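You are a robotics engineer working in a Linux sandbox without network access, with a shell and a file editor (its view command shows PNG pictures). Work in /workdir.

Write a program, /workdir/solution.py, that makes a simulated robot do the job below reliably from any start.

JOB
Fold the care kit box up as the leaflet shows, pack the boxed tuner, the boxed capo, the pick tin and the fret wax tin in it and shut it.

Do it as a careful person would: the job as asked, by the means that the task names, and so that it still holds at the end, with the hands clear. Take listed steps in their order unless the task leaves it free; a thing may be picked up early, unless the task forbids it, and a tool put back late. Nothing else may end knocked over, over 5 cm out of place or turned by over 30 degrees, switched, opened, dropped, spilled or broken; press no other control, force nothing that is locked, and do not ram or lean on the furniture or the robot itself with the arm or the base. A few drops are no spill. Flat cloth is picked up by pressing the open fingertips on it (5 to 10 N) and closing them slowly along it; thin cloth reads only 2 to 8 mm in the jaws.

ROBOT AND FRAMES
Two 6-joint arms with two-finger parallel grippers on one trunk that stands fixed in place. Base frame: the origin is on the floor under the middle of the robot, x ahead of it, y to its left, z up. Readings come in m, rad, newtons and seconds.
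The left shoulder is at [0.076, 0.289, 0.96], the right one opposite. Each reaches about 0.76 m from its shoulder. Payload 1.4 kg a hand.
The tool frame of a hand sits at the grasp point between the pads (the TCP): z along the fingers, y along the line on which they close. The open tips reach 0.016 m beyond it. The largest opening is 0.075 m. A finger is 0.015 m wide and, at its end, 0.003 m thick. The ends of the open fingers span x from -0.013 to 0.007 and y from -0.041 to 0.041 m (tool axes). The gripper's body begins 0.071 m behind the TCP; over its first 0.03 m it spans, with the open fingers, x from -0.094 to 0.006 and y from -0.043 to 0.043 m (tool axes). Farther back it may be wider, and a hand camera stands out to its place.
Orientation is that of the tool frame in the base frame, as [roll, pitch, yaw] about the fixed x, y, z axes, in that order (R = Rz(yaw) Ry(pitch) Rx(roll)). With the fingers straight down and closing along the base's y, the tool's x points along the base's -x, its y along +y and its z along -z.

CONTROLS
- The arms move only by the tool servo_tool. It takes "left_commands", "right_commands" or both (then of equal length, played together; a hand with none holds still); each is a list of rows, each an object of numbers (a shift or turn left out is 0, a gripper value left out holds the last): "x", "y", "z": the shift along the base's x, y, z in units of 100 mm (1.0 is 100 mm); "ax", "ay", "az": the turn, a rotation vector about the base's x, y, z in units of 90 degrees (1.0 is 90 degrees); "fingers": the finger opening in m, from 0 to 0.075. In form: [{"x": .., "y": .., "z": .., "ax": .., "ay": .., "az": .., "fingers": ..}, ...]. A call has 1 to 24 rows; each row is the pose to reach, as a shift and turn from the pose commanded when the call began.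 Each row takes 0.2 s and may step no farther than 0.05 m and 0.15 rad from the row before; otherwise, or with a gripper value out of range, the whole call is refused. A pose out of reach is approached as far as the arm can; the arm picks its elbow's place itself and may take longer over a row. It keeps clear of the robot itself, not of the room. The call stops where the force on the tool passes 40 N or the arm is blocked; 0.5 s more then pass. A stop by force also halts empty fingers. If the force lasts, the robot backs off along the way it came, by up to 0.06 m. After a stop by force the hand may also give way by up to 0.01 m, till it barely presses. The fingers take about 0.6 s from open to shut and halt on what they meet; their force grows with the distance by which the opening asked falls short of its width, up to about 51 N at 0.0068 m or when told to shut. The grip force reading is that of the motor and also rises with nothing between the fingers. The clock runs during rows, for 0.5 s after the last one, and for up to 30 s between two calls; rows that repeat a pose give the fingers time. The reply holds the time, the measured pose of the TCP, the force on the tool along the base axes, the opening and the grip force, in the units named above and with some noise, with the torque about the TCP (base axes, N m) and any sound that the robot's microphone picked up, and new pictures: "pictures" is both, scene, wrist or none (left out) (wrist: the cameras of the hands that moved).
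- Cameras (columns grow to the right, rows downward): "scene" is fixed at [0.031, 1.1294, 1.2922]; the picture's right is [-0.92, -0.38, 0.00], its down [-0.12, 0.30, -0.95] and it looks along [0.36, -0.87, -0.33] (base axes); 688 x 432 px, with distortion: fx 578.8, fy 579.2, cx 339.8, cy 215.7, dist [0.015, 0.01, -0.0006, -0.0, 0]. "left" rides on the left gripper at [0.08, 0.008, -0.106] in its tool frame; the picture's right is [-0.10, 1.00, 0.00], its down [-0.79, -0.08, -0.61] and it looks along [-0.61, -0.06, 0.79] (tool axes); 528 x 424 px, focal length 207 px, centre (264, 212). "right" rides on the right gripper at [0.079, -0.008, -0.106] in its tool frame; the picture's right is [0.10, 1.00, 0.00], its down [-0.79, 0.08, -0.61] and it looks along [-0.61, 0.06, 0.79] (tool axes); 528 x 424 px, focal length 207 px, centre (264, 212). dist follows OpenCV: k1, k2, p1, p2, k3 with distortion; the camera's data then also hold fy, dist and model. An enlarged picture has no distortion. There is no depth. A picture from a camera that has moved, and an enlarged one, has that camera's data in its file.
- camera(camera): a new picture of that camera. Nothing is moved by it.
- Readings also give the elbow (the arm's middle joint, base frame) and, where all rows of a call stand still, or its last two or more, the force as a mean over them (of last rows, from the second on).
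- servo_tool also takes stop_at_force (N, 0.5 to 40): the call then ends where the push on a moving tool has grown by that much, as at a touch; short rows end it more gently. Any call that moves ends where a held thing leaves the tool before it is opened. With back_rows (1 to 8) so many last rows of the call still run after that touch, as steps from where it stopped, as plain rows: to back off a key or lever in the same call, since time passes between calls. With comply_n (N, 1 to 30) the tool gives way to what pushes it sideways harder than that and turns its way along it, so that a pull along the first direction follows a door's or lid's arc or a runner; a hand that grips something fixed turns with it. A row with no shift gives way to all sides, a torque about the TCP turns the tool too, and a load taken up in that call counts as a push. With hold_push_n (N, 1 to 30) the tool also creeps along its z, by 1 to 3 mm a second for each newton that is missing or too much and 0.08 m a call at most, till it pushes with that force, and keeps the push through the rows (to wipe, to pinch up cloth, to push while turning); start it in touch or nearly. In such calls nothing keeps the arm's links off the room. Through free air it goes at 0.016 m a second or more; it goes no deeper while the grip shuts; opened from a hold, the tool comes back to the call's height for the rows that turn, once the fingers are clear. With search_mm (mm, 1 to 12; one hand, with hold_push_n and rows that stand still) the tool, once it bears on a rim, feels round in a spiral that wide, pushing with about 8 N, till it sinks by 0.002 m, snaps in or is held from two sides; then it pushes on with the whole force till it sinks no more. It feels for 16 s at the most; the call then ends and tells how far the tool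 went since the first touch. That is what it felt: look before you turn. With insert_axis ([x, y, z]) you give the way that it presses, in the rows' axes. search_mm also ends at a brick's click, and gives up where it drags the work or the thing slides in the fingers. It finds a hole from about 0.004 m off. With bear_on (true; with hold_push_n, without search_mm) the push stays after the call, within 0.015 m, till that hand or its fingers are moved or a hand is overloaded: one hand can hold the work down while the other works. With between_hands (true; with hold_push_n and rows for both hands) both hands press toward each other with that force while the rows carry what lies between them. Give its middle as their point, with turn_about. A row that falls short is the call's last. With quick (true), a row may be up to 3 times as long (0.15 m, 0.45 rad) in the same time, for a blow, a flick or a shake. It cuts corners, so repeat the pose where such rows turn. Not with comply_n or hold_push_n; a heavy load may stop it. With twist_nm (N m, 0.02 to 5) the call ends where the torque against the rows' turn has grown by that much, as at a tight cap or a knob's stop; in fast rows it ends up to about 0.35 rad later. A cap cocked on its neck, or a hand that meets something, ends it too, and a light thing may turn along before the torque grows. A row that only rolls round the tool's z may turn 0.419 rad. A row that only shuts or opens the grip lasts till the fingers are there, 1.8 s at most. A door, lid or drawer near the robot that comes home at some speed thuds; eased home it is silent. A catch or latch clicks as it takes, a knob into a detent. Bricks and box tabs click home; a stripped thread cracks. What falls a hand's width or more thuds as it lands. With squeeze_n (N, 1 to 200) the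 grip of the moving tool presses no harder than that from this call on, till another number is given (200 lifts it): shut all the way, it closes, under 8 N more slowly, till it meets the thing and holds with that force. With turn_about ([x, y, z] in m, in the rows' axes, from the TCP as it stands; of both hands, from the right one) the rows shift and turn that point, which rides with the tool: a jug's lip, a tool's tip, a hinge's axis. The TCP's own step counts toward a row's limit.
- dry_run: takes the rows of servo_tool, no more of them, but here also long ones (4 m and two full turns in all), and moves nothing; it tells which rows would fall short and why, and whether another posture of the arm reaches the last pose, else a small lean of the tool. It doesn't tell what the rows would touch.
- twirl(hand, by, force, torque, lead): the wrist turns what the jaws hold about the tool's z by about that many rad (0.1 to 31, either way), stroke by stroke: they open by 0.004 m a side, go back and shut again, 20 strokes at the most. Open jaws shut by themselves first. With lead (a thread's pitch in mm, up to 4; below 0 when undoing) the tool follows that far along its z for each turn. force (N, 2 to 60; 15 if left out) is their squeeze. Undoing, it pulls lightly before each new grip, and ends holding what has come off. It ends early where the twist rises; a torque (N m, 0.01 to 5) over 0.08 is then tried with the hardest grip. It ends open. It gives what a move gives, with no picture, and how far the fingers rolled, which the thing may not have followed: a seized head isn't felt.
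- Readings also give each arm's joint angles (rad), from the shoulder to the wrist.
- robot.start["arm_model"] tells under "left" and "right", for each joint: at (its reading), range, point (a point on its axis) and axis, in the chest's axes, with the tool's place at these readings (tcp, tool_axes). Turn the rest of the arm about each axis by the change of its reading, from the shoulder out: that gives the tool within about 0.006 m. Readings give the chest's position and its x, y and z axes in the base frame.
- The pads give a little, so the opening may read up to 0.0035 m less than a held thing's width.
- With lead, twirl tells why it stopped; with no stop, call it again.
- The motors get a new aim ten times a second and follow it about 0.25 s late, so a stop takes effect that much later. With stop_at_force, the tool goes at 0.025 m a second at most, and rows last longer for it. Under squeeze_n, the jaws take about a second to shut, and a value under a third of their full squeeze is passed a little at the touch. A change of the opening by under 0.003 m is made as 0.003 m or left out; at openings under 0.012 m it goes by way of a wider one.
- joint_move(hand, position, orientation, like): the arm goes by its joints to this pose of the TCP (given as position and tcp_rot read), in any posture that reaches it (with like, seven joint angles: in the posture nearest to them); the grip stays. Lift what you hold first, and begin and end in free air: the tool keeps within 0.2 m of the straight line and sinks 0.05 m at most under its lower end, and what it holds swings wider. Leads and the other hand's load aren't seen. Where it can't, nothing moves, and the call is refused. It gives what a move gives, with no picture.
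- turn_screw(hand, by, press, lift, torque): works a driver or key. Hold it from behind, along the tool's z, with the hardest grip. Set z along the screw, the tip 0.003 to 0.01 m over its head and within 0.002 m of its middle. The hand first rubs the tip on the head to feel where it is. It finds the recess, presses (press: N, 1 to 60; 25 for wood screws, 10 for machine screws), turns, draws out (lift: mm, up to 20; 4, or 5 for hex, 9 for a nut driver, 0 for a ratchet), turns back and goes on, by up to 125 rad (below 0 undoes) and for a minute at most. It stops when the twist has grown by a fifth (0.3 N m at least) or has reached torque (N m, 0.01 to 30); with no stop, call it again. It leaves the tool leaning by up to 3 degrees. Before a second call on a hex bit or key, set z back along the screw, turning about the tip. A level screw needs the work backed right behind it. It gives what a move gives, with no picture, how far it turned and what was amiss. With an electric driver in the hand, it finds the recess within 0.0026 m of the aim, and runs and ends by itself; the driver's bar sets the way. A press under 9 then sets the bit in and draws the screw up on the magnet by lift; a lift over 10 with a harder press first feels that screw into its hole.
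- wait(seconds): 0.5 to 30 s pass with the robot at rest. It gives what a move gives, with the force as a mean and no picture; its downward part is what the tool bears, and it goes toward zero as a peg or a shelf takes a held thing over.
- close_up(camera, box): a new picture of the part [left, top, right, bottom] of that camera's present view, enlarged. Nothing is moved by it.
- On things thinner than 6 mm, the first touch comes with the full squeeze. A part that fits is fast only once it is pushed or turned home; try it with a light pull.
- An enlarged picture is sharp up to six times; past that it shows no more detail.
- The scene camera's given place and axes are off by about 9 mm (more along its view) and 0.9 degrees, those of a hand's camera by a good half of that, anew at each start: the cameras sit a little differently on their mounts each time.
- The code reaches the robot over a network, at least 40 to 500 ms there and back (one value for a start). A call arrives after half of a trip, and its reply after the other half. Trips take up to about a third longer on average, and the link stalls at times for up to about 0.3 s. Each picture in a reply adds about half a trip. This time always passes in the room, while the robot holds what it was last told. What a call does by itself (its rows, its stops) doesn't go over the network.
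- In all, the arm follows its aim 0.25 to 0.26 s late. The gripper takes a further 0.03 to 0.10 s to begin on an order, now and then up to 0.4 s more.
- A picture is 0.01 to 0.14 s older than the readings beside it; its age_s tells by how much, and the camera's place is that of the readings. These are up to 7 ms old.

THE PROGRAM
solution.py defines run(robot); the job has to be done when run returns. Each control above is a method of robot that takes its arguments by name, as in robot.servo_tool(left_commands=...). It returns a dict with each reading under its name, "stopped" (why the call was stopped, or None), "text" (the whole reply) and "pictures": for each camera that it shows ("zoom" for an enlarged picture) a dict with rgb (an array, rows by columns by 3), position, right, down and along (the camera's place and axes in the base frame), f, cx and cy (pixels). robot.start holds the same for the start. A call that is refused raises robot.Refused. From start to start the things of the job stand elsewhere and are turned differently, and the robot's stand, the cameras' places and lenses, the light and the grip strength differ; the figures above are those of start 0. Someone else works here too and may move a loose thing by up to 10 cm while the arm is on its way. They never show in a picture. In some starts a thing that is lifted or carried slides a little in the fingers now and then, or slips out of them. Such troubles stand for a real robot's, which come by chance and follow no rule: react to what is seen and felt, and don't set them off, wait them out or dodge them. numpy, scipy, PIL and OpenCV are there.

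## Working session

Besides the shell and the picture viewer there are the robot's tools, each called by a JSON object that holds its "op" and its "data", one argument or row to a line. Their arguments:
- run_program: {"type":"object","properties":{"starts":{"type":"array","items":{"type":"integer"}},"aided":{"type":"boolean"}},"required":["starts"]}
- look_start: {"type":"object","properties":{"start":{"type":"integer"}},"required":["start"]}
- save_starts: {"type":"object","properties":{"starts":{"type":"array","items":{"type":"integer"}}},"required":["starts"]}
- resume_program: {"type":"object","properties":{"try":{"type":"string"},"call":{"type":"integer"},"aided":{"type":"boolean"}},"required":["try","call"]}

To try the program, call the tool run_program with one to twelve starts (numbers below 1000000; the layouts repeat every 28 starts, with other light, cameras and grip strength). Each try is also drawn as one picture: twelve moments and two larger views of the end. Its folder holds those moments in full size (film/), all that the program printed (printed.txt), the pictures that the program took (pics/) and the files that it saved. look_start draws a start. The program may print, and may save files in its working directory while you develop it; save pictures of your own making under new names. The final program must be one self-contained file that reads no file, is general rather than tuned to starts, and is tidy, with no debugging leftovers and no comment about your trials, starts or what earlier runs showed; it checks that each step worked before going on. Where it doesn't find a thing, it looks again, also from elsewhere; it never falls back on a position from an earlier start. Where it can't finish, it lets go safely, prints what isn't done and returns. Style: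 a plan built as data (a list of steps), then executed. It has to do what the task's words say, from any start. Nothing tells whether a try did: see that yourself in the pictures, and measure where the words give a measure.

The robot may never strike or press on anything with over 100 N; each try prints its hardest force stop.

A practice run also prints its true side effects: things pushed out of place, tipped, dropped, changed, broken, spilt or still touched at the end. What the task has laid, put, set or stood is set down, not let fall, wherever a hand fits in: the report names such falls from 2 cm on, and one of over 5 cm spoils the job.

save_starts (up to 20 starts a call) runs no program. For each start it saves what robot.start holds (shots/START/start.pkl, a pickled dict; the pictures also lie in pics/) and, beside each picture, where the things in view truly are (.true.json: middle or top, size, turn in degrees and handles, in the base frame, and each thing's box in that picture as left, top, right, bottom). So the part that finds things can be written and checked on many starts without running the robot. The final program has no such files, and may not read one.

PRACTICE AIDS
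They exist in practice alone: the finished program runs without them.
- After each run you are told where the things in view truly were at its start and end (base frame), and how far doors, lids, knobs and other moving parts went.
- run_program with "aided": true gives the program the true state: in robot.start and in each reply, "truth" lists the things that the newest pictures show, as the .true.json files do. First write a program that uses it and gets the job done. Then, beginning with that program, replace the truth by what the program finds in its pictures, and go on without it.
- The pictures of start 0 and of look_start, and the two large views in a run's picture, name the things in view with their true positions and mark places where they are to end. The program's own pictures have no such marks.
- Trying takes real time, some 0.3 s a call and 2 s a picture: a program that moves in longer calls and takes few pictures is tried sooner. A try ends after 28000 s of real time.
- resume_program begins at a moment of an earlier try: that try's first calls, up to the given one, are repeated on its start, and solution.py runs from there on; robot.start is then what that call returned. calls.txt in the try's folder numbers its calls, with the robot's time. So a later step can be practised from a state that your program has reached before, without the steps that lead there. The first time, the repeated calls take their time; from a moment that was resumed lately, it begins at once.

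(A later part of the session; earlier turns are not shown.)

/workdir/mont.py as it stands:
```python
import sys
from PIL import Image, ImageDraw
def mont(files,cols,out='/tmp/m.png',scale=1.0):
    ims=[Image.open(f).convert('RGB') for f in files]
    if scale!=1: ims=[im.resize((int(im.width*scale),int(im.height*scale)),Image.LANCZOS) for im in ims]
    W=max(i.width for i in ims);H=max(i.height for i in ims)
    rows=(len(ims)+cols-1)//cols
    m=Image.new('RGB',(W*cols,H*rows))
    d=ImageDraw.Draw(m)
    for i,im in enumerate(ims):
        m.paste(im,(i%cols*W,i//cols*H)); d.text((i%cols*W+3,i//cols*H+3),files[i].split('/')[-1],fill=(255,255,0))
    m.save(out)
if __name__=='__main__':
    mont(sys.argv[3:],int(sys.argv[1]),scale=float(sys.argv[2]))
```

{"op": "resume_program", "data": {
  "try": "061_start10",
  "call": 299,
  "aided": true
}}

```text
start 10: the program ran to its end; ended at 746 s after 40 calls; force stops 0; side effects: none; picture: runs/062_start10/film.png
truly, at the start (base frame, m): care kit box middle [0.423, 0.015, 0.754], turned -178.0 degrees; boxed tuner middle [0.451, 0.339, 0.764], turned 111.0 degrees; care kit box inside top [0.423, 0.014, 0.756], turned -178.0 degrees; boxed capo middle [0.307, 0.292, 0.762], turned -53.0 degrees; pick tin middle [0.38, -0.401, 0.761], turned 11.0 degrees; fret wax tin middle [0.298, -0.387, 0.762], turned -26.0 degrees; care kit box right front ear middle [0.309, 0.114, 0.754], turned to -0.0 degrees (shut 90.0, open 0.0); care kit box right lid wing middle [0.329, -0.187, 0.754], turned to 0.0 degrees (shut 90.0, open 0.0); care kit box lid middle [0.429, -0.181, 0.754], turned to 0.0 degrees (shut 90.0, open 0.0); care kit box right back ear middle [0.316, -0.088, 0.754], turned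 to 0.0 degrees (shut 90.0, open 0.0); care kit box wall top middle [0.419, 0.143, 0.754], turned to -0.0 degrees (shut 90.0, open 0.0); care kit box inner wall middle [0.418, 0.17, 0.754], turned to 0.0 degrees (shut 90.0, open 0.0); care kit box front wall middle [0.42, 0.116, 0.754], turned to -0.0 degrees (shut 90.0, open 0.0); care kit box back wall middle [0.426, -0.085, 0.754], turned to -0.0 degrees (shut 90.0, open 0.0); care kit box lid flap middle [0.432, -0.272, 0.754], turned to 0.0 degrees (shut 90.0, open 0.0); care kit box right side middle [0.313, 0.012, 0.754], turned to 0.0 degrees (shut 90.0, open 0.0)
truly, at the end (base frame, m): care kit box middle [0.407, 0.02, 0.754], turned 174.0 degrees; boxed tuner middle [0.451, 0.339, 0.764], turned 111.0 degrees; care kit box inside top [0.407, 0.018, 0.756], turned 174.0 degrees; boxed capo middle [0.308, 0.292, 0.762], turned -53.0 degrees; pick tin middle [0.38, -0.401, 0.761], turned 11.0 degrees; fret wax tin middle [0.298, -0.386, 0.762], turned -26.0 degrees; care kit box wall top middle [0.415, 0.093, 0.803], turned to 79.5 degrees (shut 90.0, open 0.0); care kit box lid middle [0.397, -0.076, 0.86], turned to 52.6 degrees (shut 90.0, open 0.0); care kit box front wall middle [0.415, 0.096, 0.779], turned to 89.5 degrees (shut 90.0, open 0.0); care kit box inner wall middle [0.414, 0.089, 0.78], turned to 99.5 degrees (shut 90.0, open 0.0); care kit box lid flap middle [0.401, -0.046, 0.923], turned to 102.4 degrees (shut 90.0, open 0.0); care kit box right lid wing middle [0.321, -0.05, 0.86], turned to 101.0 degrees (shut 90.0, open 0.0); care kit box left lid wing middle [0.477, -0.066, 0.86], turned to 102.6 degrees (shut 90.0, open 0.0); care kit box back wall middle [0.398, -0.073, 0.772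], turned to 47.4 degrees (shut 90.0, open 0.0); teal t-shirt middle [0.608, -0.681, 0.772], its own corners (two of the hem, then the upper outer ends) [[0.529, -0.685, 0.741], [0.601, -0.677, 0.741], [0.657, -0.779, 0.741], [0.553, -0.604, 0.741]], the middle of its top edge [0.692, -0.703, 0.745], 20% lying open; care kit box right back ear middle [0.34, -0.049, 0.779], turned to 86.3 degrees (shut 90.0, open 0.0)
truly, parts that move: care kit box right front ear turns from 90 (shut) to 0 (open) degrees: -0 at the start, -0 to 89.6 on the way, 89.6 at the end; care kit box right lid wing turns from 90 (shut) to 0 (open) degrees: 0 at the start, 0 to 101.1 on the way, 101 at the end; care kit box lid turns from 90 (shut) to 0 (open) degrees: 0 at the start, -0.1 to 92.6 on the way, 52.6 at the end; care kit box right back ear turns from 90 (shut) to 0 (open) degrees: 0 at the start, 0 to 90.1 on the way, 86.3 at the end; care kit box wall top turns from 90 (shut) to 0 (open) degrees: -0 at the start, -0 to 79.8 on the way, 79.5 at the end; care kit box inner wall turns from 90 (shut) to 0 (open) degrees: 0 at the start, 0 to 99.5 on the way, 99.5 at the end; care kit box front wall turns from 90 (shut) to 0 (open) degrees: -0 at the start, -0 to 89.5 on the way, 89.5 at the end; care kit box back wall turns from 90 (shut) to 0 (open) degrees: -0 at the start, -0 to 90.5 on the way, 47.4 at the end
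305 shut: tip[ -5.4 -34.6 124.8] F[-5 -3  0] o0 g42 B=90 L=10 NW=101 FW=103 LF=103 box(402,54,-7)
309 shut: tip[ -1.  -17.5 109.2] F[-3 -3  2] o0 g42 B=90 L=24 NW=101 FW=103 LF=103 box(406,56,-5 tilt 1)
311 shut: tip[-1.1 -7.7 98.3] F[-1 -2  3] o0 g42 B=90 L=36 NW=101 FW=103 LF=103 box(407,57,-5)
316 shut: tip[ 1.3  0.8 83.6] F[4 2 1] o0 g42 B=90 L=52 NW=101 FW=103 LF=103 box(408,56,-5)
319 shut: tip[-1.2  5.6 73.5] F[-3 -4  3] o0 g42 B=90 L=62 NW=101 FW=103 LF=103 box(407,57,-5)
321 shut: tip[-0.9  8.2 64.3] F[-1 -2  4] o0 g42 B=90 L=71 NW=101 FW=? LF=103 box(407,56,-5)
323 shut: tip[-0.9 10.9 54.3] F[2 1 3] o0 g42 B=90 L=83 NW=101 FW=? LF=103 box(407,56,-5)
325 shut: tip[-1.3 11.3 50.2] F[0 0 4] o0 g42 B=90 L=87 NW=101 FW=? LF=102 box(407,56,-5)
327 shut: tip[-0.7 11.4 44.5] F[-1 -2  8] o0 g42 B=90 L=93 NW=101 FW=? LF=103 box(407,56,-5)
330 free: tip[-1.4 12.5 46.1] F[-1 -2  0] o0 g42 B=90 L=93 NW=101 FW=? LF=103 box(407,57,-5)
332 free: tip[-0.9 12.9 54.1] F[ 1 -1 -2] o0 g43 B=90 L=84 NW=101 FW=? LF=102 box(407,56,-5)
334 free: tip[-0.8 12.7 79.9] F[ 1  0 -3] o0 g42 B=84 L=69 NW=101 FW=? LF=102 box(407,56,-5)
336 free: tip[  0.4  13.4 139.4] F[ 0  0 -3] o0 g42 B=71 L=58 NW=101 FW=103 LF=102 box(407,56,-6)
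339 end: B=? L=53 NW=? FW=? LF=? box(407,20,-6)
```

```bash
cd /workdir; python3 - <<'P'
import json,numpy as np
L=[json.loads(l) for l in open('runs/062_start10/log.jsonl')]
for d in L[:9]+L[-5:]: print(d['n'],d['left_position'],d['left_tcp_rot'],d['left_contact_force'],d['right_position'],d['right_contact_force'])
P
ls runs/062_start10/pics/*.png | wc -l; python3 mont.py 4 0.75 $(ls runs/062_start10/pics/*_left.png | sed -n '1p;3p;4p;5p;6p;9p;11p;13p')
```

```text
300 [0.4029, 0.1101, 0.8325] [-2.374, 0.107, 3.01] [0.4, 1.0, 1.5] [0.345, -0.4281, 0.9516] [-2.2, 1.1, -0.1]
301 [0.4006, 0.1164, 0.8115] [-2.424, 0.105, 3.007] [0.1, 0.1, 1.5] [0.3451, -0.4281, 0.9516] [-2.9, 1.7, -1.0]
302 [0.4047, 0.1295, 0.796] [-2.523, 0.124, 2.991] [-4.1, 2.3, 2.0] [0.3451, -0.4282, 0.9516] [-1.5, 0.4, -0.2]
303 [0.4052, 0.1369, 0.7866] [-2.574, 0.124, 2.981] [-5.4, 0.8, 1.5] [0.3451, -0.4282, 0.9516] [-3.1, 1.3, -0.8]
304 [0.4056, 0.1373, 0.7865] [-2.576, 0.124, 2.981] [-4.6, 0.9, 2.0] [0.3605, -0.2402, 0.9418] [4.7, -1.1, 0.0]
305 [0.4061, 0.1383, 0.7861] [-2.58, 0.125, 2.98] [-2.6, 0.4, 0.9] [0.383, -0.0093, 0.8978] [-5.4, -3.3, -0.4]
306 [0.4062, 0.1388, 0.7854] [-2.585, 0.128, 2.978] [-1.7, 0.2, 1.3] [0.3835, 0.0051, 0.8827] [-4.7, -5.2, 0.0]
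307 [0.4064, 0.1393, 0.7852] [-2.588, 0.127, 2.977] [-1.9, 0.8, 1.1] [0.387, 0.0069, 0.8828] [-4.7, -5.2, 1.3]
308 [0.4069, 0.1396, 0.7851] [-2.59, 0.129, 2.978] [-1.7, 1.2, 2.0] [0.3903, 0.0083, 0.8829] [-3.2, -3.1, 1.8]
331 [0.407, 0.1398, 0.7846] [-2.592, 0.127, 2.978] [-1.6, -0.3, 0.5] [0.393, 0.0382, 0.8281] [0.8, -1.0, -2.1]
333 [0.4067, 0.1398, 0.7844] [-2.592, 0.127, 2.978] [-0.6, 0.6, 1.3] [0.393, 0.0378, 0.8538] [1.3, -0.3, -3.1]
335 [0.4066, 0.1398, 0.7844] [-2.592, 0.127, 2.978] [-0.9, 0.5, 0.5] [0.394, 0.0382, 0.9141] [0.4, -0.5, -2.7]
337 [0.4066, 0.1397, 0.7843] [-2.592, 0.127, 2.978] [-1.3, 1.1, 1.4] [0.3459, -0.426, 0.9496] [4.1, -1.6, 1.5]
338 [0.3516, 0.4238, 0.9516] [-3.136, 0.099, 3.123] [0.8, 0.4, -1.0] [0.3457, -0.4259, 0.9496] [2.5, -1.1, 0.3]
14
```

View /tmp/m.png

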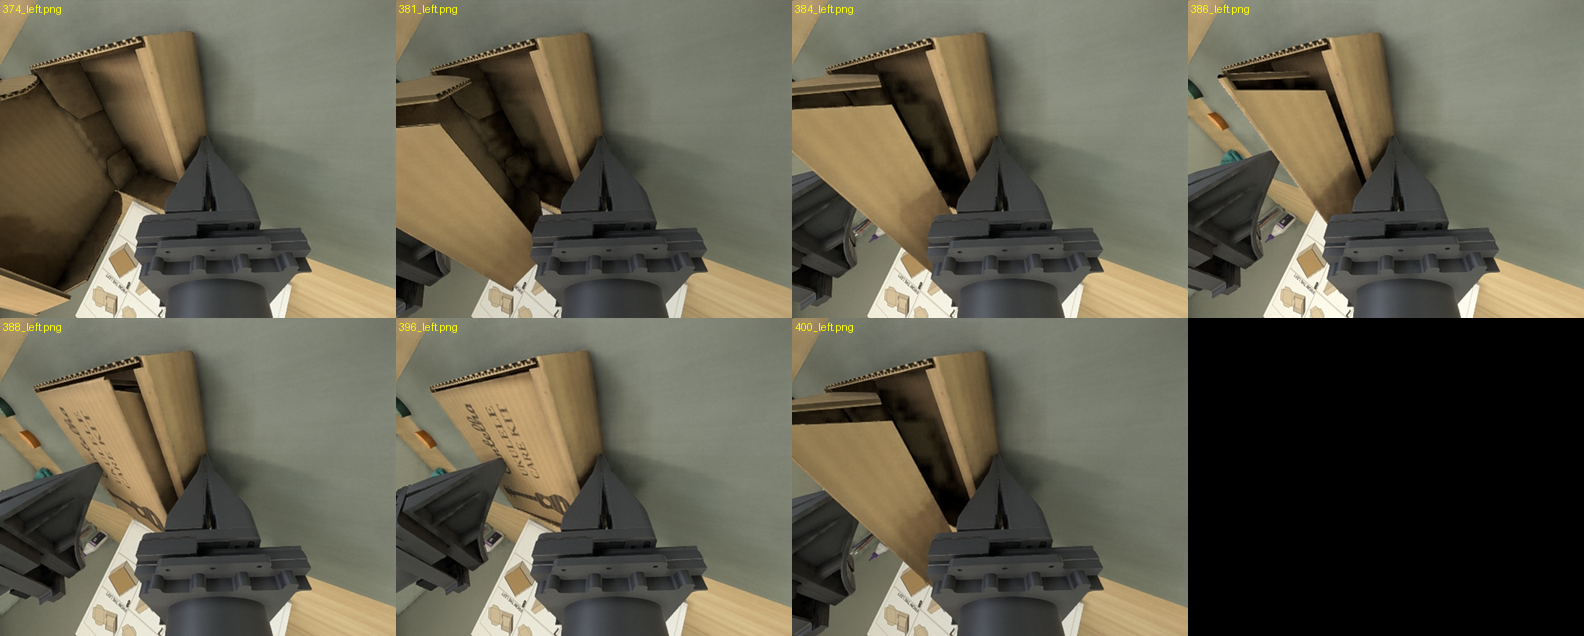

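```bash
cd /workdir && ls && wc -l src/*.py dev/*.py && cat mk && cat src/a_math.py src/b_card.py
```

```text
cal.pkl
dev
log.jsonl
mk
mont.py
pics
runs
shots
show.py
solution.py
src
start0
    88 src/a_math.py
    42 src/b_card.py
   144 src/c_see.py
   133 src/d_rig.py
    40 src/e_job.py
    23 dev/cal1.py
    38 dev/cal2.py
    25 dev/cal3.py
    58 dev/dbg.py
    15 dev/e1.py
    27 dev/e10.py
    18 dev/e11.py
    25 dev/e12.py
    20 dev/e13.py
    20 dev/e2.py
     2 dev/e20.py
    15 dev/e21.py
    10 dev/e22.py
    24 dev/e23.py
    17 dev/e24.py
    19 dev/e25.py
    11 dev/e26.py
    14 dev/e27.py
    15 dev/e28.py
     4 dev/e29.py
    20 dev/e3.py
     9 dev/e30.py
     4 dev/e31.py
    13 dev/e32.py
     5 dev/e33.py
    33 dev/e4.py
    21 dev/e5.py
    21 dev/e6.py
    26 dev/e7.py
    12 dev/e8.py
    28 dev/e9.py
   281 dev/f_fold.py
    36 dev/fake.py
    36 dev/geo.py
    36 dev/geo2.py
    32 dev/kin.py
    65 dev/lib0.py
    44 dev/lib1.py
    33 dev/mock.py
    10 dev/off.py
   147 dev/vis0.py
  1759 total
#!/bin/bash
# mk eN [try mark]: build solution.py; with try and mark, the program's state at that mark is put in
cd /workdir; cat src/*.py dev/dbg.py dev/f_fold.py dev/$1.py > solution.py
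if [ -n "$2" ]; then python3 - $2 $3 >> solution.py <<'P'
import sys,glob,pickle,base64
f=glob.glob(f'runs/{sys.argv[1]}*/mark_{sys.argv[2]}.pkl')[0]; b=open(f,'rb').read()
sys.stderr.write(f"resume {f.split('/')[1]} call {pickle.loads(b)['n']}\n")
print('RESUME=',repr(base64.b64encode(b).decode()))
P
fi
"""Folds the care kit box, packs the four goods in it and shuts it."""
import heapq
import cv2
import numpy as np
from scipy.spatial.distance import cdist
from scipy.spatial.transform import Rotation,Slerp
SIDE={'left':1,'right':-1}
OTHER={'left':'right','right':'left'}
X,Y,Z=np.eye(3)
DOWN=np.diag([-1.,1.,-1.])
BOARD_Z=0.753
HALF=0.0015
TIP=0.016
OPEN=0.075
class Trouble(Exception):
    """A step could not be done."""
def vec(*a): return np.array(a,float)
def unit(v): return v/np.linalg.norm(v)
def rot(v):
    """Rotation matrix of a rotation vector."""
    x,y,z=v; a=(x*x+y*y+z*z)**0.5
    if a<1e-12: return np.eye(3)
    K=np.array([[0,-z,y],[z,0,-x],[-y,x,0]])/a
    return np.eye(3)+np.sin(a)*K+(1-np.cos(a))*K@K
def turn(axis,degrees): return rot(np.asarray(axis)*np.radians(degrees))
def rotvec(R): return Rotation.from_matrix(R).as_rotvec()
def hand_axes(yaw,lean_x=0,lean_y=0):
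    """Fingers down, yawed about the vertical, the wrist leaning so many degrees toward +x and +y."""
    return rot(np.radians([-lean_y,lean_x,0]))@turn(Z,yaw)@DOWN
def solve(residuals,x,sigma,scale,prior=0,rounds=3):
    """Robust Gauss-Newton fit with a Gaussian prior; gives the parameters, residuals and standard deviations."""
    for _ in range(rounds):
        r=residuals(x); J=np.array([(residuals(x+d)-r)*1e3 for d in np.diag(sigma)*1e-3]).T
        w=1/(1+(r/scale)**2)**2/scale**2; H=J.T@(J*w[:,None])+np.eye(len(x))
        x=x-sigma*np.linalg.solve(H,J.T@(w*r)+(x-prior)/sigma)
    return x,residuals(x),np.sqrt(np.diag(np.linalg.inv(H)))*sigma
JOINT_LOW=vec(-2.583,-1.535,0.035,-1.535,0.035,-2.059)
JOINT_HIGH=vec(3.019,2.059,3.054,1.535,3.106,2.059)
WRIST=vec(-0.044,0,-0.1663)
STIFF=vec(300,345,350,25,14,14)
GIVE=vec(0.28,0.46,0.24,0.18,0.05,0.23)
FLEX=vec(0.001,0.0012,0.0016,0.0125,0.022,0.01)
DEAD=np.radians([0.15,0.35,0.35,0.45,0.45,0.5])
def inverse(h,p,R):
    """Joint angles for a tool pose, and how far they stay from the arm's limits."""
    s=SIDE[h]; W=p+R@WRIST-vec(0.06,0.3*s,0.96); a=np.arctan2(W[1],W[0]); M=rot(-a*Z)@R@DOWN
    tilt=-np.arcsin(np.clip(M[1,2],-1,1)); pitch=np.arctan2(M[0,2],M[2,2]); roll=np.arctan2(M[1,0],M[1,1])
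    u=np.hypot(W[0],W[1])-0.02+0.074*np.sin(pitch); v=W[2]+0.074*np.cos(pitch)
    upper,fore=0.264,np.hypot(0.245,0.06); d=np.hypot(u,v)
    bend=np.arccos(np.clip((d*d-upper**2-fore**2)/(2*upper*fore),-1,1))
    shoulder=np.arctan2(u,v)-np.arctan2(fore*np.sin(bend),upper+fore*np.cos(bend)); elbow=bend+np.arctan2(0.06,0.245)
    q=vec(-s*a,shoulder,elbow,pitch-shoulder-elbow+np.pi,np.pi/2+s*tilt,s*roll)
    return q,min(np.min(q-JOINT_LOW),np.min(JOINT_HIGH-q),(upper+fore-d)*10)
def chain(h,q):
    """Tool pose, and the joints' axes and places, at these joint angles."""
    s=SIDE[h]; A=rot(-s*q[0]*Z); foot=vec(0.06,0.3*s,0.96); shoulder=foot+A[:,0]*0.02
    elbow=shoulder+A@rot(q[1]*Y)[:,2]*0.264; knuckle=elbow+A@rot((q[1]+q[2]-np.pi/2)*Y)@[0.245,0,0.06]
    B=A@rot((q[1]+q[2]+q[3]-np.pi)*Y); wrist=knuckle-B[:,2]*0.074
    C=B@rot(s*(q[4]-np.pi/2)*X); R=C@rot(s*q[5]*Z)@DOWN
    return wrist-R@WRIST,R,np.array([-s*Z,A[:,1],A[:,1],A[:,1],s*B[:,0],s*C[:,2]]),np.array([foot,shoulder,elbow,knuckle,wrist,wrist])
def torques(h,q,force,at):
    """Joint torques of a force at a point given in tool axes."""
    p,R,axes,joints=chain(h,q)
    return np.sum(axes*np.cross(p+R@at-joints,force),1)
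def weight_torques(h,q):
    """Joint torques of the arm's own weight."""
    p,R,axes,j=chain(h,q); out=np.zeros(6)
    for last,mass,at in((2,1.4,(j[1]+j[2])/2),(3,1.0,(j[2]+j[3])/2),(3,0.45,j[3]),(4,0.4,j[4]),(6,0.8,p+R@[-0.03,0,-0.1])):
        out[:last]+=np.sum(axes*np.cross(at-j,-9.81*mass*Z),1)[:last]
    return out
class Arm:
    """How an arm's true pose differs from its readings: joint offsets, a shift, and its camera's mount and lens."""
    SIGMA=np.r_[0.01,0.012,0.012,0.05,0.03,0.045,0.014,0.005,0.005,[0.004]*3,[0.007]*3,0.005]
    PRIOR=np.r_[0,-0.017,0,0.02,0,0,0.008,np.zeros(8),0.004]
    def __init__(self,h): self.h=h; self.x=self.PRIOR.copy()
    def bent(self,q,command):
        """Joint angles with the give under the arm's weight and under the load that the servo error tells."""
        e=q-command
        return q+FLEX*weight_torques(self.h,q)+GIVE*(e-np.clip(e,-DEAD,DEAD))
    def pose(self,bent,x=None):
        x=self.x if x is None else x
        p,R=chain(self.h,bent+x[:6])[:2]
        return p+x[6:9],R
    def aim(self,p,R,force,at):
        """Joint readings at which the tool truly stands at p, R, and the commands for it to exert the force there."""
        q,margin=inverse(self.h,p-self.x[6:9],R); lead=torques(self.h,q,force,at)/STIFF
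        q=q-self.x[:6]-FLEX*weight_torques(self.h,q)+GIVE*lead
        return q,q+lead,margin
def both_sides(points): return list(points)+[(-x,y) for x,y in reversed(points)]
class Panel:
    """A flat part of the blank; its outline is in the axes of the unfolded blank."""
    def __init__(self,parent,crease,outward,outline):
        self.parent=parent; self.outline=np.c_[np.array(outline)/1000,np.zeros(len(outline))]
        self.crease=vec(*crease,0)/1000; self.outward=vec(*outward,0); self.axis=np.cross(self.outward,Z)
        points,normals=[],[]
        for a,b in zip(self.outline,np.roll(self.outline,-1,0)):
            n=int(np.linalg.norm(b-a)/0.005)
            points+=[a+(b-a)*(i+0.5)/n for i in range(n)]; normals+=[unit(np.cross(b-a,Z))]*n
        self.points,self.normals=np.array(points),np.array(normals)
def make_panels():
    """The blank in mm: x across it, y toward the front wall, origin in the middle of the base."""
    P={'base':Panel(None,(0,0),(0,1),both_sides([(86.5,-76.6),(86.5,76.5)])),
       'W':Panel('base',(0,76.5),(0,1),both_sides([(86.8,76.5),(86.8,124.6)])),
       'T':Panel('W',(0,124.6),(0,1),both_sides([(83,124.6),(83,131.6)])),
       'I':Panel('T',(0,131.6),(0,1),both_sides([(81.7,131.6),(81.7,177),(64,177),(62,180),(31,180),(29,177)])),
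       'B':Panel('base',(0,-76.6),(0,-1),both_sides([(86.5,-124.6),(86.5,-76.6)])),
       'L':Panel('B',(0,-124.6),(0,-1),both_sides([(83,-268),(83,-124.6)])),
       'LF':Panel('L',(0,-267.8),(0,-1),both_sides([(65.5,-307.8),(77.5,-267.8)]))}
    wing=[(82,-261.5),(122,-246),(122,-174.5),(113.6,-158.3),(106.3,-146.3),(98,-137.7),(90,-132.7),(82,-131.3)]
    for n,s in(('F',1),('N',-1)):
        def mirrored(points,s=s): return [(s*x,y) for x,y in points][::s]
        P[n]=Panel('base',(s*86.5,0),(s,0),mirrored([(86.5,-73.6),(134.4,-73.6),(134.4,73.6),(86.5,73.6)]))
        P[n+'F']=Panel(n,(0,73.2),(0,1),mirrored([(89.5,73.2),(132.5,73.2),(132.5,113.5),(122,133.1),(89.5,133.1)]))
        P[n+'B']=Panel(n,(0,-73.2),(0,-1),mirrored([(89.5,-129.3),(122.5,-129.3),(132.5,-109),(132.5,-73.2),(89.5,-73.2)]))
        P[n+'W']=Panel('L',(s*82,0),(s,0),mirrored(wing))
    return P
PANELS=make_panels()
def panel_frames(R,t,angles):
    """For every panel, the rotation and shift from the unfolded blank's axes into the room."""
    frames={'base':(R,t)}
    for name,panel in PANELS.items():
        if panel.parent:
            R,t=frames[panel.parent]; fold=turn(panel.axis,angles.get(name,0))
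            frames[name]=(R@fold,t+R@(panel.crease-fold@panel.crease))
    return frames
def placed(frames,names,points):
    out=np.empty_like(points)
    for name in set(names):
        k=names==name; out[k]=points[k]@frames[name][0].T+frames[name][1]
    return out
```

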